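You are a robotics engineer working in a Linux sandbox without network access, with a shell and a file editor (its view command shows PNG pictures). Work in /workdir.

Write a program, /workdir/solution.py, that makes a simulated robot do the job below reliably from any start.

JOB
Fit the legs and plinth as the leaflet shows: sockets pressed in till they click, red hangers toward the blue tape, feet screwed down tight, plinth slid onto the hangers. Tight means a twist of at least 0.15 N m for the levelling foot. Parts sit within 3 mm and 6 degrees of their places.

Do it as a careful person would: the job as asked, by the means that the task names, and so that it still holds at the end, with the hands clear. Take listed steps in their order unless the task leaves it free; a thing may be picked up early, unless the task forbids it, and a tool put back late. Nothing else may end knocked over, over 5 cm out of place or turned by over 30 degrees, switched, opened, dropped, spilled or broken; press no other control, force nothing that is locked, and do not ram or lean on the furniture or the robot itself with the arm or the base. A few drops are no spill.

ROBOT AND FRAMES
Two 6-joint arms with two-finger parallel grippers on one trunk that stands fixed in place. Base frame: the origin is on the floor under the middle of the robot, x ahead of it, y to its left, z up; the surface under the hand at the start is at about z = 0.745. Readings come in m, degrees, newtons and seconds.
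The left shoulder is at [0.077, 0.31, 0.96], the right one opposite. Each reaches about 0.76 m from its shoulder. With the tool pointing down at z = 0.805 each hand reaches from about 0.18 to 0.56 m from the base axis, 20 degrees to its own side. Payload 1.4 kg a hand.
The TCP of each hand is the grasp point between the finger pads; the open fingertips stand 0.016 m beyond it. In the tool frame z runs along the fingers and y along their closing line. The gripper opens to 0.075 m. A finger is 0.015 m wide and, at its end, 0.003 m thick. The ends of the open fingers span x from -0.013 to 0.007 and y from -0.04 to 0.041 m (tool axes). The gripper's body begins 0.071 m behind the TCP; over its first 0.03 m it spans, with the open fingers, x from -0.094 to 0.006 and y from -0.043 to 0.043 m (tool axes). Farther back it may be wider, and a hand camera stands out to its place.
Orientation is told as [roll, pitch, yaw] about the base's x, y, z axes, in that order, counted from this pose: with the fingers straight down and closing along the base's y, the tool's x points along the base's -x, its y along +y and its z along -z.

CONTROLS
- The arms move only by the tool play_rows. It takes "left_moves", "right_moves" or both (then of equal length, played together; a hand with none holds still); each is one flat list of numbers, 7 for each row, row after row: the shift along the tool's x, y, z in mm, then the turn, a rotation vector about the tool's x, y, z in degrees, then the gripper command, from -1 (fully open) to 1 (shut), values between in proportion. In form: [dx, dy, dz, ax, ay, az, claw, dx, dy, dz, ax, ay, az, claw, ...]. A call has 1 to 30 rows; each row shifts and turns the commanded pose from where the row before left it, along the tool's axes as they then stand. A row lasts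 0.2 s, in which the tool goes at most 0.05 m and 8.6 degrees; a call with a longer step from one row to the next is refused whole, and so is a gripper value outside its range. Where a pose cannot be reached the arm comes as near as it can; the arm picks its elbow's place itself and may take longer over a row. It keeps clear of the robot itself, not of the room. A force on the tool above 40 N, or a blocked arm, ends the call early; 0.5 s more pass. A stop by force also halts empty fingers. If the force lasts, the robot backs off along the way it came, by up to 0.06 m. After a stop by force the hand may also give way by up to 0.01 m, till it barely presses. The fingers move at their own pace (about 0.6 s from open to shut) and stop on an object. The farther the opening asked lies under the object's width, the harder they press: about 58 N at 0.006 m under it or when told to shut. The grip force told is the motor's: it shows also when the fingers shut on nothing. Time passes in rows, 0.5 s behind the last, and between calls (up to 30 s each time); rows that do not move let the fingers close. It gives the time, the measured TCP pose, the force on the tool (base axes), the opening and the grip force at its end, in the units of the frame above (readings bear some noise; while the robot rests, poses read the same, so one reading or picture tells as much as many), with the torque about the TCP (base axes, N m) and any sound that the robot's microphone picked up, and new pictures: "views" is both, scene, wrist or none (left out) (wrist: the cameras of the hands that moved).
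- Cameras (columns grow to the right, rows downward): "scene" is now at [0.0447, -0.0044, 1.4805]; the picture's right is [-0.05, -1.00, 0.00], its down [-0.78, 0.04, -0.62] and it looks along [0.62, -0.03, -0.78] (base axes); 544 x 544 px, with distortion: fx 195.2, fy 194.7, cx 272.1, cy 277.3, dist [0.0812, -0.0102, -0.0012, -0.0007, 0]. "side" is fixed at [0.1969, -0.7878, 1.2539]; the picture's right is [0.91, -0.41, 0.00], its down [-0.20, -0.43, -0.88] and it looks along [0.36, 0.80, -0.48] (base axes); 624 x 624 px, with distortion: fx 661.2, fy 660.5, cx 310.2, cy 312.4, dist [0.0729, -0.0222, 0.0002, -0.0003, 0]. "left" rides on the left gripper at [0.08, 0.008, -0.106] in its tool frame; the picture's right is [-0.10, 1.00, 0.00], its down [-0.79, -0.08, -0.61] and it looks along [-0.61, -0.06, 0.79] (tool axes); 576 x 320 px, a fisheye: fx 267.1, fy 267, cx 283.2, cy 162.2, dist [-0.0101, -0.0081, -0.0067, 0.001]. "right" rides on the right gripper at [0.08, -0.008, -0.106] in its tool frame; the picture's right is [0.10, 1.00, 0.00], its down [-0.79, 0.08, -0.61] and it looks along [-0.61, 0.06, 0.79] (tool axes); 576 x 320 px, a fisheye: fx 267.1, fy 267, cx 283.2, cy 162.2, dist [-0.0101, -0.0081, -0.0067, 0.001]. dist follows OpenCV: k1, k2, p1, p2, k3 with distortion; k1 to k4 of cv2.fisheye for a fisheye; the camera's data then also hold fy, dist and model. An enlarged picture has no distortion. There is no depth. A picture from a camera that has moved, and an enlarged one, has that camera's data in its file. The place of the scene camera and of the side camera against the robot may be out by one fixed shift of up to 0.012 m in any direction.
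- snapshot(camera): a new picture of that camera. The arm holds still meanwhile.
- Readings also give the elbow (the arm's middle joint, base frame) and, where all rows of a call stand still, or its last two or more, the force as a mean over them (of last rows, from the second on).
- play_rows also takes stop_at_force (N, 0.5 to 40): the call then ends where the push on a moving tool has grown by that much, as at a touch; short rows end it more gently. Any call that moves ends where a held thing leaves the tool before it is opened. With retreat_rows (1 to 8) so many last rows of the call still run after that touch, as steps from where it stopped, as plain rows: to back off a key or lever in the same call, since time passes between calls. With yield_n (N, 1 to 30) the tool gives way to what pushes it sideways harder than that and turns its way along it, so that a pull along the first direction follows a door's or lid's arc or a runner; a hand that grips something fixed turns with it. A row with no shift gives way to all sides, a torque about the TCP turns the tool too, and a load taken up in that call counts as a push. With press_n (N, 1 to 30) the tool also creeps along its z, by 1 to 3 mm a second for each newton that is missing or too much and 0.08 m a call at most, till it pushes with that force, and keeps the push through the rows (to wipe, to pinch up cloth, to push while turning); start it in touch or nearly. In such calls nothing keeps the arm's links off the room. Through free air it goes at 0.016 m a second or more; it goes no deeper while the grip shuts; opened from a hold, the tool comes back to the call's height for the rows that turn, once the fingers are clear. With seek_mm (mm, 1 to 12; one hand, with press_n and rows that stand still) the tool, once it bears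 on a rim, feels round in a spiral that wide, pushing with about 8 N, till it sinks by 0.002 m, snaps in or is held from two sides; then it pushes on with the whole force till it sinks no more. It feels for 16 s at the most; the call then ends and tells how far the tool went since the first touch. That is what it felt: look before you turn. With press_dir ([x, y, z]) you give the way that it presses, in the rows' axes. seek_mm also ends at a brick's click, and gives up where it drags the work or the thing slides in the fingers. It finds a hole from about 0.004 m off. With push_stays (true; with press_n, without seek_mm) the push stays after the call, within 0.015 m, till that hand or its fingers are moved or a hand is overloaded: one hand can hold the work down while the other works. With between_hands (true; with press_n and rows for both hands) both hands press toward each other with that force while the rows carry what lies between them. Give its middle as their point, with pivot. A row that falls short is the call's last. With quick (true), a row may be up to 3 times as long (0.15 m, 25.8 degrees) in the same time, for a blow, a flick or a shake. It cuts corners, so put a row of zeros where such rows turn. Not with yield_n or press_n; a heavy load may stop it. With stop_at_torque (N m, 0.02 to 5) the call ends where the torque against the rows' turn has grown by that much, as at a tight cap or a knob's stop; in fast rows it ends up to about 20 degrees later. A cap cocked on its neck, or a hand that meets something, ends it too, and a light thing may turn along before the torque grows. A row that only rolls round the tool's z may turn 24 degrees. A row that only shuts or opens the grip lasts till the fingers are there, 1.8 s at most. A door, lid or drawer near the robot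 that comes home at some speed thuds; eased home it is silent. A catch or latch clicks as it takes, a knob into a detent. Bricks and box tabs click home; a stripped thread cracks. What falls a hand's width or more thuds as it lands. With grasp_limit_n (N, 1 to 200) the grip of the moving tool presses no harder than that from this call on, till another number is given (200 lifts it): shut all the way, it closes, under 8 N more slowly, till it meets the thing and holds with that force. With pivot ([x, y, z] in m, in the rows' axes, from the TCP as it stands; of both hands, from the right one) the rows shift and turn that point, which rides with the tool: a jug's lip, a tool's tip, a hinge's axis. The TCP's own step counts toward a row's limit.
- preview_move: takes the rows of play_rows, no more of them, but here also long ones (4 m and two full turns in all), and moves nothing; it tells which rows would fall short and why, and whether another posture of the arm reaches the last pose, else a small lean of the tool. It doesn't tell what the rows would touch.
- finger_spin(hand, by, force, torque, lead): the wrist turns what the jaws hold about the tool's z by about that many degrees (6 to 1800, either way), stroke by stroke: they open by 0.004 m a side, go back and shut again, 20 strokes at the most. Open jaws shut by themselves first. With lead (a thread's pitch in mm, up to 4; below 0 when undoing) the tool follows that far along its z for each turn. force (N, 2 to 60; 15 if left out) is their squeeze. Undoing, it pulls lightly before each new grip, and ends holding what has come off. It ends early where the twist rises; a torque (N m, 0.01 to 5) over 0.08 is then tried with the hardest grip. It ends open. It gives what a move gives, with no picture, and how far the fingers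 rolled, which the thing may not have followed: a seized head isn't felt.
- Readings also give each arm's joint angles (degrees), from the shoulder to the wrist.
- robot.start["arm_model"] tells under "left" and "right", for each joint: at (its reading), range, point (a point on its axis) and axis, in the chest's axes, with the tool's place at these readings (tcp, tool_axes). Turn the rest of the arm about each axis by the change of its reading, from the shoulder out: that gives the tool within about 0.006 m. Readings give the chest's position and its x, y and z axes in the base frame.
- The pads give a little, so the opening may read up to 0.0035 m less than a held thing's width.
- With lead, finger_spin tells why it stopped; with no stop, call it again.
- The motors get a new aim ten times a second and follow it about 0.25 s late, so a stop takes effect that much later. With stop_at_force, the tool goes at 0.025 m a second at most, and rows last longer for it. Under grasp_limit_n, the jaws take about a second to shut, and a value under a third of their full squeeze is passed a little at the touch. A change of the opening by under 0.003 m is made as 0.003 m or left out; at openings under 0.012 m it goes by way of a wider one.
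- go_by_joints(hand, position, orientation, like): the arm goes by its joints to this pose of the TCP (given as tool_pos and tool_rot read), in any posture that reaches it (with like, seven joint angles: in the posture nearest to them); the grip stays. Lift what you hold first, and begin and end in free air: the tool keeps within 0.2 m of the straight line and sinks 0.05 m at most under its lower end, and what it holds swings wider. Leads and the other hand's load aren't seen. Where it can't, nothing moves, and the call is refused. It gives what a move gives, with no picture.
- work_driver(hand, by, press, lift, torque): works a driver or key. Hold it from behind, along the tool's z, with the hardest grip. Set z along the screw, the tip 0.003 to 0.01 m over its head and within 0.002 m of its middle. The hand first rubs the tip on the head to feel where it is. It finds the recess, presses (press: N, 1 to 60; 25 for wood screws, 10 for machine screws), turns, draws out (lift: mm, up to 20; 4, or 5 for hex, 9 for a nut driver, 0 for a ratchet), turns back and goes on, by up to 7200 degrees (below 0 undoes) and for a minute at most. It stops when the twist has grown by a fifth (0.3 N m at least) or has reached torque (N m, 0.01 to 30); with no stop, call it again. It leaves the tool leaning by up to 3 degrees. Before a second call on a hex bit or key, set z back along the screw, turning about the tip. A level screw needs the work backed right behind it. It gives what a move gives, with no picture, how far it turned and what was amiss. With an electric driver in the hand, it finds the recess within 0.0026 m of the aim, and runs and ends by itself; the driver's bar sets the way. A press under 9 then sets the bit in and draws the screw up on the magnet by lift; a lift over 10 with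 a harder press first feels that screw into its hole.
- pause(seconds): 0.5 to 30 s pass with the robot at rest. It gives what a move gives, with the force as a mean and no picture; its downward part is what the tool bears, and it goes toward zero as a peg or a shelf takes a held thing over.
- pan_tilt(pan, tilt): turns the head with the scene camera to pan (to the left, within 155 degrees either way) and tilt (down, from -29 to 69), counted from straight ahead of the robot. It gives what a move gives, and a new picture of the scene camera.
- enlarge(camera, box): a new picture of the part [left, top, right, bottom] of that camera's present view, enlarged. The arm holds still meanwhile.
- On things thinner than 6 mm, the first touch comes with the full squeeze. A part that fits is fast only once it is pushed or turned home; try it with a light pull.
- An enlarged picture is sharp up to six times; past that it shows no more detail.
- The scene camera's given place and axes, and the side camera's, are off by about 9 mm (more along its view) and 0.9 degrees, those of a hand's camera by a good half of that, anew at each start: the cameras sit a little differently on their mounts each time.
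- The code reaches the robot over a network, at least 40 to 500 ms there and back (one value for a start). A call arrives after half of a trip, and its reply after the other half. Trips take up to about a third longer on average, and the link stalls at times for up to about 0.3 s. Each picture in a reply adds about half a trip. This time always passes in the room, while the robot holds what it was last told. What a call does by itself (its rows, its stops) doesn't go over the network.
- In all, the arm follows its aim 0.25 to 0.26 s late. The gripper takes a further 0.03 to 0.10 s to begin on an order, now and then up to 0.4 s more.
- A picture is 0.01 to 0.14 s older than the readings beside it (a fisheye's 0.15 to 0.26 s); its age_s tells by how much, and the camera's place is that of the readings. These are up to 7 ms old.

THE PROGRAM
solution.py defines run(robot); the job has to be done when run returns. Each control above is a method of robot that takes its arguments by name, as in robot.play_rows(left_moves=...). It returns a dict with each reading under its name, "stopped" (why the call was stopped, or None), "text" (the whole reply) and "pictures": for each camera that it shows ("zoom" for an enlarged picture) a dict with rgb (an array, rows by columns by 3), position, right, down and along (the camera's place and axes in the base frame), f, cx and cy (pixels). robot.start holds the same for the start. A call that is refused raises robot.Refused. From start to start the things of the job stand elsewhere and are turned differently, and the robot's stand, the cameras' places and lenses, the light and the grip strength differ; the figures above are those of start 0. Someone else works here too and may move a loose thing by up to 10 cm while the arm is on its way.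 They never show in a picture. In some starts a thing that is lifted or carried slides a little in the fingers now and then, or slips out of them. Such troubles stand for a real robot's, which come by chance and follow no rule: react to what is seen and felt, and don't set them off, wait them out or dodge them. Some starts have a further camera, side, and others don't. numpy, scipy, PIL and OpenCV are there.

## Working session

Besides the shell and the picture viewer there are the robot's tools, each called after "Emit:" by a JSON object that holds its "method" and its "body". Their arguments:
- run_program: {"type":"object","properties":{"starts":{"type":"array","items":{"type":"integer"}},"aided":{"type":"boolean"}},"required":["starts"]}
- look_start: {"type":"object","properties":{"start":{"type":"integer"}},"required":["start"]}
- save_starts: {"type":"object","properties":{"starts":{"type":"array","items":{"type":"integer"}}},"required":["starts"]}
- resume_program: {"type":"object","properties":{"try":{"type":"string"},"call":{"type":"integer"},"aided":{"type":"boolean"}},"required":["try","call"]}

Start 0 reads:
clock: 0.0
left_tool_pos: [0.27, 0.4564, 0.9762]
left_tool_rot: [0.9, 0.0, 0.0]
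left_ft_force: [-0.3, 0.0, 0.3]
left_ft_torque: [0.02, 0.03, -0.01]
left_width: 0.075
left_grip_force: 0.2
left_joint angles: [-31.2, 5.3, 0.0, 100.0, 74.3, 90.8, -31.2]
left_elbow: [0.098, 0.3231, 1.2231]
right_tool_pos: [0.2861, -0.1707, 1.0298]
right_tool_rot: [0.2, 0.2, 0.0]
right_ft_force: [0.5, -0.4, 0.5]
right_ft_torque: [0.0, 0.02, 0.0]
right_width: 0.075
right_grip_force: 0.1
right_joint angles: [25.4, 7.0, 0.0, 85.9, 87.2, 89.7, 25.4]
right_elbow: [0.107, -0.2779, 1.2219]
chest position: [0.0001, -0.0, 0.9599]
chest axes: [[1.0, 0.0, 0.0], [0.0, 1.0, 0.0], [0.0, 0.0, 1.0]]
head pan, tilt: [-2.8, 51.7]
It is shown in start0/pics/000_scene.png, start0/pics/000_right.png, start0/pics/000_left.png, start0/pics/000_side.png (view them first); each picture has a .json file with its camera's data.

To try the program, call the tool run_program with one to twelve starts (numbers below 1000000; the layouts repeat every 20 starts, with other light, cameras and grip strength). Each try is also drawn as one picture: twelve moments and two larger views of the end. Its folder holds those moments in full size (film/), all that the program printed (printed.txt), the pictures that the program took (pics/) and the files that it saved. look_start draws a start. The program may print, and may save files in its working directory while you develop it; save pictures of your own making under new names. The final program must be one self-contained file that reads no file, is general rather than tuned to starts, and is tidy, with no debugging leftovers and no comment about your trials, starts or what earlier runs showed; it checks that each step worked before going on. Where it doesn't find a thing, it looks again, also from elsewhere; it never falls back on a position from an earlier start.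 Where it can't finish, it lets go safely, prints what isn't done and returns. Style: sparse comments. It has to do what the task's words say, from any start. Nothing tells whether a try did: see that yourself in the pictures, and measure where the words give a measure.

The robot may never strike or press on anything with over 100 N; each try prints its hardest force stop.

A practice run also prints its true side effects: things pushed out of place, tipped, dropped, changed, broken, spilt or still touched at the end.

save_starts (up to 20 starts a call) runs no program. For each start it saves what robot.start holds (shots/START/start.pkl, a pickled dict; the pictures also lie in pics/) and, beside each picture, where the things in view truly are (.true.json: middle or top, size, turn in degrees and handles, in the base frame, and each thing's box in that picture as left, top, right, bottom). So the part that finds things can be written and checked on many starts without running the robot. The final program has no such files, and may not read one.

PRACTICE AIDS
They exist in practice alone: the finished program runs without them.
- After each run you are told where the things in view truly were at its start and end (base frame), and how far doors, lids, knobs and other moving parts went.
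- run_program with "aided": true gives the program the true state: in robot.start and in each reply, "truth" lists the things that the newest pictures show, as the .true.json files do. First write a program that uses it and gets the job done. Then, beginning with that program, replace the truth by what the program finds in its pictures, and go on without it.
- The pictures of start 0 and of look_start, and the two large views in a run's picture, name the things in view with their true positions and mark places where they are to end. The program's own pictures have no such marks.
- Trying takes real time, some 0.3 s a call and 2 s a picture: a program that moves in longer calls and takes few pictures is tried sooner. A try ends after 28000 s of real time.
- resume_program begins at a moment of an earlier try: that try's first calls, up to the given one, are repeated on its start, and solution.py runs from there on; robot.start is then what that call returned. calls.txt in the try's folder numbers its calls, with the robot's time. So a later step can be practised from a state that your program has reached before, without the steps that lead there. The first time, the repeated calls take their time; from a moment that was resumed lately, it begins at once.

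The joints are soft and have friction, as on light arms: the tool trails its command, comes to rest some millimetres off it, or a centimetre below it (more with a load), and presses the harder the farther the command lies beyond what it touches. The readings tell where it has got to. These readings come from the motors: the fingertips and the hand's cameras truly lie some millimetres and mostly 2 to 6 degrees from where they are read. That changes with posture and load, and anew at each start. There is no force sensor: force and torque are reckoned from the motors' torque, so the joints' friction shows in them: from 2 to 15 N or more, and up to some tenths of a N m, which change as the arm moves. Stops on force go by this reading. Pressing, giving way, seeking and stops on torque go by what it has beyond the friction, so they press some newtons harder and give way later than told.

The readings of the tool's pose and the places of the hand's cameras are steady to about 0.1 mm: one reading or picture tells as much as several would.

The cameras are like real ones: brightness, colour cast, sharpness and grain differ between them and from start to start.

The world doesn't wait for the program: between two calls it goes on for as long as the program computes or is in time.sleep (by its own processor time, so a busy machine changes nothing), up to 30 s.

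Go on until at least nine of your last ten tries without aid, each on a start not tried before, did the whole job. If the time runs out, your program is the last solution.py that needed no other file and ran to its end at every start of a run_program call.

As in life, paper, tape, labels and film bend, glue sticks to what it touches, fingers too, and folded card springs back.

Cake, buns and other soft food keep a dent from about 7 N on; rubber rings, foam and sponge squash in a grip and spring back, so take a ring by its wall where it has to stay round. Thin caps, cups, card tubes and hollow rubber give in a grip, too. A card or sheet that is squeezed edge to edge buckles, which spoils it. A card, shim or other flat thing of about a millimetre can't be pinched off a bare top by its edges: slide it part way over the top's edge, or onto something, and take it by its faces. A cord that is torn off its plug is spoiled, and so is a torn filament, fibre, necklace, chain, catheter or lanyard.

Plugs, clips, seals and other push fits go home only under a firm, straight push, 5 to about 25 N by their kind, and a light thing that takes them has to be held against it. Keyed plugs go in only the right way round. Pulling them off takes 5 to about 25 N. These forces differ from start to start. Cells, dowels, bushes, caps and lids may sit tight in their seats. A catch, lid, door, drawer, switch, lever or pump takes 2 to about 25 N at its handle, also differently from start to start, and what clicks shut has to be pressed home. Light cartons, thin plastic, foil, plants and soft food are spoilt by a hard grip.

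```bash
cd /workdir; ls -laR . | head -60; cat start0/pics/*.json; nproc; free -g
```

```text
.:
total 16
drwxr-xr-x  4 agent agent 4096 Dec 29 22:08 .
drwxr-xr-x 22 root  root  4096 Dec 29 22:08 ..
drwxr-xr-x  2 agent agent 4096 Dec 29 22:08 pics
drwxr-xr-x  3 agent agent 4096 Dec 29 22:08 start0

./pics:
total 8
drwxr-xr-x 2 agent agent 4096 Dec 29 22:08 .
drwxr-xr-x 4 agent agent 4096 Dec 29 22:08 ..

./start0:
total 12
drwxr-xr-x 3 agent agent 4096 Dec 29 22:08 .
drwxr-xr-x 4 agent agent 4096 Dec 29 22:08 ..
drwxr-xr-x 2 agent agent 4096 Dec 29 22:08 pics

./start0/pics:
total 1564
drwxr-xr-x 2 agent agent   4096 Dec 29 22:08 .
drwxr-xr-x 3 agent agent   4096 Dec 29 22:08 ..
-rw-r--r-- 1 agent agent    273 Jan  1  1970 000_left.json
-rw-r--r-- 1 agent agent 283853 Jan  1  1970 000_left.png
-rw-r--r-- 1 agent agent    275 Jan  1  1970 000_right.json
-rw-r--r-- 1 agent agent 288365 Jan  1  1970 000_right.png
-rw-r--r-- 1 agent agent    280 Jan  1  1970 000_scene.json
-rw-r--r-- 1 agent agent 422116 Jan  1  1970 000_scene.png
-rw-r--r-- 1 agent agent    277 Jan  1  1970 000_side.json
-rw-r--r-- 1 agent agent 570729 Jan  1  1970 000_side.png
{"position": [0.1909, 0.4633, 1.0818], "right": [0.0974, 0.9952, 0.0149], "down": [0.7864, -0.0861, 0.6116], "along": [0.61, -0.0478, -0.791], "f": 267.1, "cx": 283.2, "cy": 162.2, "fy": 267.0, "dist": [-0.0101, -0.0081, -0.0067, 0.001], "model": "fisheye", "age_s": 0.237}{"position": [0.2065, -0.1791, 1.1372], "right": [-0.0968, 0.9953, 0.0037], "down": [0.7884, 0.0744, 0.6107], "along": [0.6075, 0.062, -0.7919], "f": 267.1, "cx": 283.2, "cy": 162.2, "fy": 267.0, "dist": [-0.0101, -0.0081, -0.0067, 0.001], "model": "fisheye", "age_s": 0.221}{"position": [0.0447, -0.0044, 1.4805], "right": [-0.0488, -0.9988, 0.0], "down": [-0.7834,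 0.0383, -0.6204], "along": [0.6197, -0.0303, -0.7843], "f": 195.2, "cx": 272.1, "cy": 277.3, "fy": 194.7, "dist": [0.0812, -0.0102, -0.0012, -0.0007, 0], "model": "radial", "age_s": 0.047}{"position": [0.1969, -0.7878, 1.2539], "right": [0.9119, -0.4103, 0.0], "down": [-0.1951, -0.4335, -0.8798], "along": [0.361, 0.8023, -0.4753], "f": 661.2, "cx": 310.2, "cy": 312.4, "fy": 660.5, "dist": [0.0729, -0.0222, 0.0002, -0.0003, 0], "model": "radial", "age_s": 0.041}2
               total        used        free      shared  buff/cache   available
Mem:               3           0           3           0           0           3
Swap:              0           0           0
```

View /workdir/start0/pics/000_scene.png

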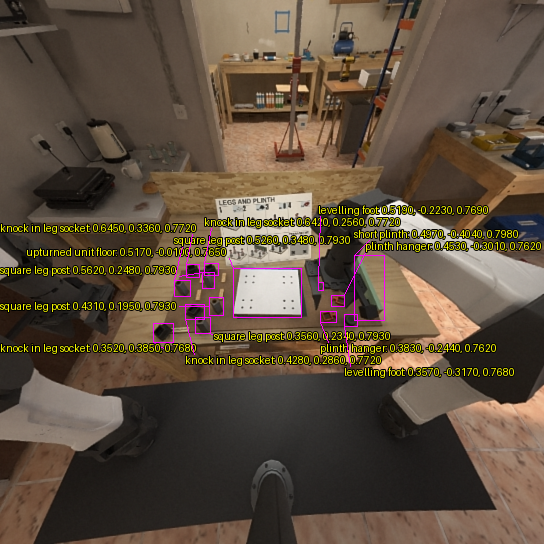

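View /workdir/start0/pics/000_side.png

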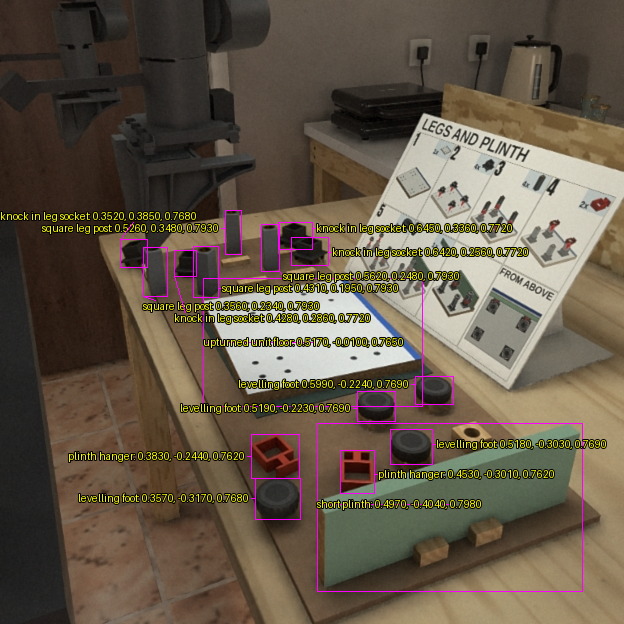

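View /workdir/start0/pics/000_right.png

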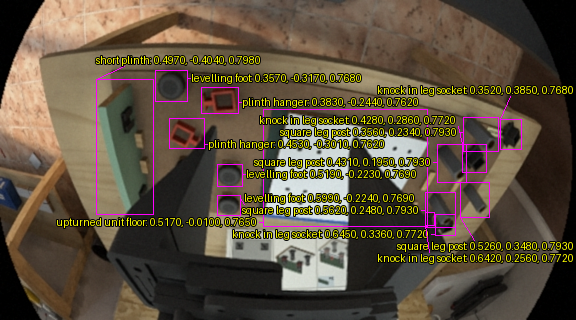

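View /workdir/start0/pics/000_left.png

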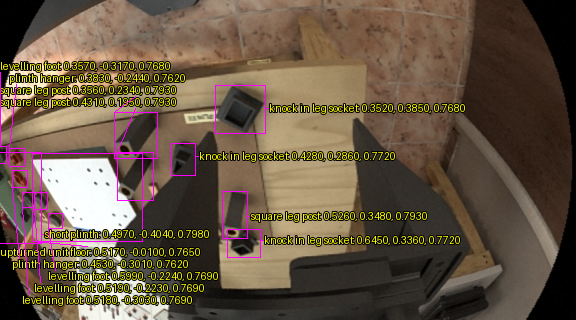

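Emit:
{"method": "save_starts", "body": {"starts": [0,1,2,3,4,5,6,7,8,9,10,11,12,13,14,15,16,17,18,19]}}

```text
shots/0: start.pkl, pics/000_scene.true.json, pics/000_right.true.json, pics/000_left.true.json, pics/000_side.true.json
shots/1: start.pkl, pics/000_scene.true.json, pics/000_right.true.json, pics/000_left.true.json, pics/000_side.true.json
shots/2: start.pkl, pics/000_scene.true.json, pics/000_right.true.json, pics/000_left.true.json, pics/000_side.true.json
shots/3: start.pkl, pics/000_scene.true.json, pics/000_right.true.json, pics/000_left.true.json, pics/000_side.true.json
shots/4: start.pkl, pics/000_scene.true.json, pics/000_right.true.json, pics/000_left.true.json, pics/000_side.true.json
shots/5: start.pkl, pics/000_scene.true.json, pics/000_right.true.json, pics/000_left.true.json, pics/000_side.true.json
shots/6: start.pkl, pics/000_scene.true.json, pics/000_right.true.json, pics/000_left.true.json, pics/000_side.true.json
shots/7: start.pkl, pics/000_scene.true.json, pics/000_right.true.json, pics/000_left.true.json, pics/000_side.true.json
shots/8: start.pkl, pics/000_scene.true.json, pics/000_right.true.json, pics/000_left.true.json, pics/000_side.true.json
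shots/9: start.pkl, pics/000_scene.true.json, pics/000_right.true.json, pics/000_left.true.json, pics/000_side.true.json
shots/10: start.pkl, pics/000_scene.true.json, pics/000_right.true.json, pics/000_left.true.json, pics/000_side.true.json
shots/11: start.pkl, pics/000_scene.true.json, pics/000_right.true.json, pics/000_left.true.json, pics/000_side.true.json
shots/12: start.pkl, pics/000_scene.true.json, pics/000_right.true.json, pics/000_left.true.json, pics/000_side.true.json
shots/13: start.pkl, pics/000_scene.true.json, pics/000_right.true.json, pics/000_left.true.json, pics/000_side.true.json
shots/14: start.pkl, pics/000_scene.true.json, pics/000_right.true.json, pics/000_left.true.json, pics/000_side.true.json
shots/15: start.pkl, pics/000_scene.true.json, pics/000_right.true.json, pics/000_left.true.json, pics/000_side.true.json
shots/16: start.pkl, pics/000_scene.true.json, pics/000_right.true.json, pics/000_left.true.json, pics/000_side.true.json
shots/17: start.pkl, pics/000_scene.true.json, pics/000_right.true.json, pics/000_left.true.json, pics/000_side.true.json
shots/18: start.pkl, pics/000_scene.true.json, pics/000_right.true.json, pics/000_left.true.json, pics/000_side.true.json
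shots/19: start.pkl, pics/000_scene.true.json, pics/000_right.true.json, pics/000_left.true.json, pics/000_side.true.json
```

```bash
cd /workdir; python3 -c "
import sys, cv2, scipy, numpy; print(sys.version, cv2.__version__, scipy.__version__, numpy.__version__)"; pip list 2>/dev/null; ls shots shots/0 shots/0/*; cat shots/0/pics/*side*.true.json
```

```text
3.13.15 (main, Aug  5 2026, 12:25:43) [GCC 15.3.0] 4.12.0 1.16.1 2.3.5
shots/0/start.pkl

shots:
0
1
10
11
12
13
14
15
16
17
18
19
2
3
4
5
6
7
8
9

shots/0:
pics
start.pkl

shots/0/pics:
000_left.json
000_left.png
000_left.true.json
000_right.json
000_right.png
000_right.true.json
000_scene.json
000_scene.png
000_scene.true.json
000_side.json
000_side.png
000_side.true.json
{"time_s": 0.0, "things": [{"name": "upturned unit floor", "centre": [0.517, -0.01, 0.765], "size": [0.268, 0.24, 0.018], "yaw": -94.0, "tilt": 0, "foot_top_z": [0.756, 0.774], "box": [203, 278, 422, 406]}, {"name": "square leg post", "centre": [0.562, 0.248, 0.793], "size": [0.026, 0.026, 0.078], "yaw": -9.0, "tilt": 0, "foot_top_z": [0.754, 0.832], "box": [261, 224, 279, 271]}, {"name": "square leg post", "centre": [0.431, 0.195, 0.793], "size": [0.026, 0.026, 0.078], "yaw": 44.0, "tilt": 0, "foot_top_z": [0.754, 0.832], "box": [193, 246, 218, 297]}, {"name": "square leg post", "centre": [0.526, 0.348, 0.793], "size": [0.026, 0.026, 0.078], "yaw": 71.0, "tilt": 0, "foot_top_z": [0.754, 0.832], "box": [225, 210, 241, 254]}, {"name": "square leg post", "centre": [0.356, 0.234, 0.793], "size": [0.026, 0.026, 0.078], "yaw": -1.0, "tilt": 0, "foot_top_z": [0.754, 0.832], "box": [143, 247, 167, 296]}, {"name": "plinth hanger", "centre": [0.383, -0.244, 0.762], "size": [0.035, 0.05, 0.016], "yaw": -170.0, "tilt": 0, "foot_top_z": [0.754, 0.77], "box":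 [251, 434, 299, 478]}, {"name": "plinth hanger", "centre": [0.453, -0.301, 0.762], "size": [0.035, 0.05, 0.016], "yaw": -27.0, "tilt": 0, "foot_top_z": [0.754, 0.77], "box": [340, 450, 374, 493]}, {"name": "short plinth", "centre": [0.497, -0.404, 0.798], "size": [0.268, 0.024, 0.088], "yaw": 179.0, "tilt": 0, "foot_top_z": [0.754, 0.842], "box": [317, 423, 582, 591]}, {"name": "knock in leg socket", "centre": [0.352, 0.385, 0.768], "size": [0.05, 0.05, 0.036], "yaw": 53.0, "tilt": 15, "foot_top_z": [0.744, 0.792], "box": [120, 239, 147, 267]}, {"name": "knock in leg socket", "centre": [0.645, 0.336, 0.772], "size": [0.05, 0.05, 0.036], "yaw": -64.0, "tilt": 0, "foot_top_z": [0.754, 0.79], "box": [278, 222, 312, 249]}, {"name": "knock in leg socket", "centre": [0.428, 0.286, 0.772], "size": [0.05, 0.05, 0.036], "yaw": -30.0, "tilt": 0, "foot_top_z": [0.754, 0.79], "box": [174, 250, 196, 276]}, {"name": "knock in leg socket", "centre": [0.642, 0.256, 0.772], "size": [0.05, 0.05, 0.036], "yaw": -154.0, "tilt": 0, "foot_top_z": [0.754, 0.79], "box": [291, 237, 328, 265]}, {"name": "levelling foot", "centre": [0.599, -0.224, 0.769], "size": [0.044, 0.044, 0.029], "yaw": -91.0, "tilt": 0, "foot_top_z": [0.754, 0.783], "box": [415, 376, 453, 404]}, {"name": "levelling foot", "centre": [0.357, -0.317, 0.768], "size": [0.044, 0.044, 0.029], "yaw": 0.0, "tilt": 0, "foot_top_z": [0.754, 0.783], "box": [255, 478, 300, 519]}, {"name": "levelling foot", "centre": [0.519, -0.223, 0.769], "size": [0.044, 0.044, 0.029], "yaw": -91.0, "tilt": 0, "foot_top_z": [0.754, 0.783], "box": [357, 391, 395, 421]}, {"name": "levelling foot", "centre": [0.518, -0.303, 0.769], "size": [0.044, 0.044, 0.029], "yaw": -91.0, "tilt": 0, "foot_top_z": [0.754, 0.783], "box": [390, 429, 432, 464]}]}
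```

```bash
cd /workdir; cat > inspect0.py <<'E'
import pickle, json, numpy as np
s=pickle.load(open('shots/0/start.pkl','rb'))
for k,v in s.items():
    if k=='pictures':
        for c,p in v.items(): print(c,{a:(b if a!='rgb' else b.shape) for a,b in p.items()})
    else: print(k,':',v)
E
python3 inspect0.py
cat > solution.py <<'E'
def run(robot):
    robot.enlarge(camera="scene", box=[205,180,325,260])
    robot.enlarge(camera="side", box=[340,100,624,400])
    robot.enlarge(camera="side", box=[400,110,560,270])
    robot.enlarge(camera="side", box=[450,230,600,390])
    robot.enlarge(camera="side", box=[350,180,500,330])
    robot.enlarge(camera="side", box=[230,400,390,530])
    robot.enlarge(camera="side", box=[110,190,340,310])
    robot.enlarge(camera="side", box=[340,360,510,490])
    robot.enlarge(camera="scene", box=[140,240,240,350])
    robot.enlarge(camera="scene", box=[220,250,320,330])
    robot.enlarge(camera="right", box=[80,50,260,230])
    robot.enlarge(camera="left", box=[190,60,290,160])
E
```

```text
stopped : None
text : clock: 0.0
left_tool_pos: [0.27, 0.4564, 0.9762]
left_tool_rot: [0.9, 0.0, 0.0]
left_ft_force: [-0.3, 0.0, 0.3]
left_ft_torque: [0.02, 0.03, -0.01]
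left_width: 0.075
left_grip_force: 0.2
left_joint angles: [-31.2, 5.3, 0.0, 100.0, 74.3, 90.8, -31.2]
left_elbow: [0.098, 0.3231, 1.2231]
right_tool_pos: [0.2861, -0.1707, 1.0298]
right_tool_rot: [0.2, 0.2, 0.0]
right_ft_force: [0.5, -0.4, 0.5]
right_ft_torque: [0.0, 0.02, 0.0]
right_width: 0.075
right_grip_force: 0.1
right_joint angles: [25.4, 7.0, 0.0, 85.9, 87.2, 89.7, 25.4]
right_elbow: [0.107, -0.2779, 1.2219]
chest position: [0.0001, -0.0, 0.9599]
chest axes: [[1.0, 0.0, 0.0], [0.0, 1.0, 0.0], [0.0, 0.0, 1.0]]
head pan, tilt: [-2.8, 51.7]
clock : 0.0
left_tool_pos : [0.27, 0.4564, 0.9762]
left_tool_rot : [0.9, 0.0, 0.0]
left_ft_force : [-0.3, 0.0, 0.3]
left_ft_torque : [0.02, 0.03, -0.01]
left_width : 0.075
left_grip_force : 0.2
left_joint angles : [-31.2, 5.3, 0.0, 100.0, 74.3, 90.8, -31.2]
left_elbow : [0.098, 0.3231, 1.2231]
right_tool_pos : [0.2861, -0.1707, 1.0298]
right_tool_rot : [0.2, 0.2, 0.0]
right_ft_force : [0.5, -0.4, 0.5]
right_ft_torque : [0.0, 0.02, 0.0]
right_width : 0.075
right_grip_force : 0.1
right_joint angles : [25.4, 7.0, 0.0, 85.9, 87.2, 89.7, 25.4]
right_elbow : [0.107, -0.2779, 1.2219]
chest position : [0.0001, -0.0, 0.9599]
chest axes : [[1.0, 0.0, 0.0], [0.0, 1.0, 0.0], [0.0, 0.0, 1.0]]
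head pan, tilt : [-2.8, 51.7]
scene {'position': array([ 0.0447, -0.0044,  1.4805]), 'right': array([-0.0488, -0.9988,  0.    ]), 'down': array([-0.7834,  0.0383, -0.6204]), 'along': array([ 0.6197, -0.0303, -0.7843]), 'f': 195.2, 'cx': 272.1, 'cy': 277.3, 'fy': 194.7, 'dist': array([ 0.0812, -0.0102, -0.0012, -0.0007,  0.    ]), 'model': 'radial', 'age_s': 0.047, 'rgb': (544, 544, 3)}
right {'position': array([ 0.2065, -0.1791,  1.1372]), 'right': array([-0.0968,  0.9953,  0.0037]), 'down': array([0.7884, 0.0744, 0.6107]), 'along': array([ 0.6075,  0.062 , -0.7919]), 'f': 267.1, 'cx': 283.2, 'cy': 162.2, 'fy': 267.0, 'dist': array([-0.0101, -0.0081, -0.0067,  0.001 ]), 'model': 'fisheye', 'age_s': 0.221, 'rgb': (320, 576, 3)}
left {'position': array([0.1909, 0.4633, 1.0818]), 'right': array([0.0974, 0.9952, 0.0149]), 'down': array([ 0.7864, -0.0861,  0.6116]), 'along': array([ 0.61  , -0.0478, -0.791 ]), 'f': 267.1, 'cx': 283.2, 'cy': 162.2, 'fy': 267.0, 'dist': array([-0.0101, -0.0081, -0.0067,  0.001 ]), 'model': 'fisheye', 'age_s': 0.237, 'rgb': (320, 576, 3)}
side {'position': array([ 0.1969, -0.7878,  1.2539]), 'right': array([ 0.9119, -0.4103,  0.    ]), 'down': array([-0.1951, -0.4335, -0.8798]), 'along': array([ 0.361 ,  0.8023, -0.4753]), 'f': 661.2, 'cx': 310.2, 'cy': 312.4, 'fy': 660.5, 'dist': array([ 0.0729, -0.0222,  0.0002, -0.0003,  0.    ]), 'model': 'radial', 'age_s': 0.041, 'rgb': (624, 624, 3)}
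arm_model : {'left': {'at': [-31.23, 5.25, 0.0, 99.98, 74.29, 90.76, -31.21], 'range': [[-148.0, 173.0], [-88.0, 118.0], [0.0, 0.0], [2.0, 175.0], [-88.0, 88.0], [2.0, 178.0], [-118.0, 118.0]], 'point': [[0.06, 0.3, -0.0409], [0.0771, 0.3103, 0.0], [0.0771, 0.3103, 0.0], [0.0978, 0.3229, 0.2629], [0.3134, 0.4536, 0.2564], [0.3477, 0.4744, 0.1827], [0.3139, 0.4545, 0.1471]], 'axis': [[0.0, 0.0, -1.0], [-0.5185, 0.8551, 0.0], [0.0, 0.0, 0.0], [-0.5185, 0.8551, 0.0], [-0.5185, 0.8551, 0.0], [0.8551, 0.5185, 0.0082], [-0.0002, -0.0156, 0.9999]], 'slides': [False, False, False, False, False, False, False], 'tcp': [0.2699, 0.4565, 0.0161], 'tool_axes': [[-1.0, -0.0004, -0.0002], [-0.0004, 0.9999, 0.0156], [0.0002, 0.0156, -0.9999]]}, 'right': {'at': [25.38, 6.98, 0.0, 85.87, 87.21, 89.72, 25.41], 'range': [[-148.0, 173.0], [-88.0, 118.0], [0.0, 0.0], [2.0, 175.0], [-88.0, 88.0], [2.0, 178.0], [-118.0, 118.0]], 'point': [[0.06, -0.3, -0.0409], [0.0781, -0.2914, 0.0], [0.0781, -0.2914, 0.0], [0.107, -0.2777, 0.262], [0.3308, -0.1715, 0.3098], [0.3664, -0.1546, 0.2358], [0.3306, -0.1714, 0.2005]], 'axis': [[0.0, 0.0, 1.0], [-0.4286, 0.9035, 0.0], [0.0, 0.0, 0.0], [-0.4286, 0.9035, 0.0], [-0.4286, 0.9035, 0.0], [-0.9035, -0.4286, 0.0011], [-0.0031, 0.004, -1.0]], 'slides': [False, False, False, False, False, False, False], 'tcp': [0.2862, -0.1709, 0.0696], 'tool_axes': [[-1.0, 0.0004, 0.0031], [0.0005, 1.0, 0.004], [-0.0031, 0.004, -1.0]]}}
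```

Emit:
{"method": "run_program", "body": {"starts": [0], "aided": true}}

```text
start 0: the program ran to its end; ended at 3 s after 12 calls; force stops 0; side effects: none; picture: runs/002_start0/film.png
truly, at the start (base frame, m): upturned unit floor middle [0.517, -0.01, 0.765], turned -94.0 degrees; square leg post middle [0.562, 0.248, 0.793], turned -9.0 degrees; square leg post middle [0.431, 0.195, 0.793], turned 44.0 degrees; square leg post middle [0.526, 0.348, 0.793], turned 71.0 degrees; square leg post middle [0.356, 0.234, 0.793], turned -1.0 degrees; plinth hanger middle [0.383, -0.244, 0.762], turned -170.0 degrees; plinth hanger middle [0.453, -0.301, 0.762], turned -27.0 degrees; short plinth middle [0.497, -0.404, 0.798], turned 179.0 degrees; knock in leg socket middle [0.352, 0.385, 0.768], turned 53.0 degrees; knock in leg socket middle [0.645, 0.336, 0.772], turned -64.0 degrees; knock in leg socket middle [0.428, 0.286, 0.772], turned -30.0 degrees; knock in leg socket middle [0.642, 0.256, 0.772], turned -154.0 degrees; levelling foot middle [0.599, -0.224, 0.769], turned -91.0 degrees; levelling foot middle [0.357, -0.317, 0.768], turned 0.0 degrees; levelling foot middle [0.519, -0.223, 0.769], turned -91.0 degrees; levelling foot middle [0.518, -0.303, 0.769], turned -91.0 degrees
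truly, at the end (base frame, m): upturned unit floor middle [0.517, -0.01, 0.765], turned -94.0 degrees; square leg post middle [0.562, 0.248, 0.793], turned -9.0 degrees; square leg post middle [0.431, 0.195, 0.793], turned 44.0 degrees; square leg post middle [0.526, 0.348, 0.793], turned 71.0 degrees; square leg post middle [0.356, 0.234, 0.793], turned -1.0 degrees; plinth hanger middle [0.383, -0.244, 0.762], turned -170.0 degrees; plinth hanger middle [0.453, -0.301, 0.762], turned -27.0 degrees; short plinth middle [0.497, -0.404, 0.798], turned 179.0 degrees; knock in leg socket middle [0.352, 0.385, 0.768], turned 53.0 degrees; knock in leg socket middle [0.645, 0.336, 0.772], turned -64.0 degrees; knock in leg socket middle [0.428, 0.286, 0.772], turned -30.0 degrees; knock in leg socket middle [0.642, 0.256, 0.772], turned -154.0 degrees; levelling foot middle [0.599, -0.224, 0.769], turned -91.0 degrees; levelling foot middle [0.357, -0.317, 0.768], turned 0.0 degrees; levelling foot middle [0.519, -0.223, 0.769], turned -91.0 degrees; levelling foot middle [0.518, -0.303, 0.769], turned -91.0 degrees
```

```bash
cd /workdir; ls -R runs/002_start0; cat runs/002_start0/calls.txt; cat runs/002_start0/pics/*1_*.json
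```

```text
runs/002_start0:
calls.txt
film
film.png
pics
printed.txt
solution.py

runs/002_start0/film:
00_0s.png
01_0s.png
02_0s.png
03_0s.png
04_0s.png
05_0s.png
06_3s.png
07_3s.png
08_3s.png
09_3s.png
10_3s.png
11_3s.png

runs/002_start0/pics:
000_left.json
000_left.png
000_right.json
000_right.png
000_scene.json
000_scene.png
000_side.json
000_side.png
001_zoom.json
001_zoom.png
002_zoom.json
002_zoom.png
003_zoom.json
003_zoom.png
004_zoom.json
004_zoom.png
005_zoom.json
005_zoom.png
006_zoom.json
006_zoom.png
007_zoom.json
007_zoom.png
008_zoom.json
008_zoom.png
009_zoom.json
009_zoom.png
010_zoom.json
010_zoom.png
011_zoom.json
011_zoom.png
012_zoom.json
012_zoom.png
1 0.1 s enlarge
2 0.4 s enlarge
3 0.6 s enlarge
4 0.8 s enlarge
5 1.0 s enlarge
6 1.2 s enlarge
7 1.5 s enlarge
8 1.7 s enlarge
9 1.9 s enlarge
10 2.2 s enlarge
11 2.4 s enlarge
12 2.6 s enlarge
{"position": [0.0447, -0.0044, 1.4805], "right": [-0.0488, -0.9988, 0.0], "down": [-0.7834, 0.0383, -0.6204], "along": [0.6197, -0.0303, -0.7843], "f": 892.6, "cx": 303.3, "cy": 529.5, "age_s": 0.033}{"position": [0.2066, -0.1792, 1.1372], "right": [-0.0966, 0.9953, 0.0039], "down": [0.7885, 0.0741, 0.6107], "along": [0.6075, 0.062, -0.7919], "f": 589.2, "cx": 627.4, "cy": 362.8, "age_s": 0.221}
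```

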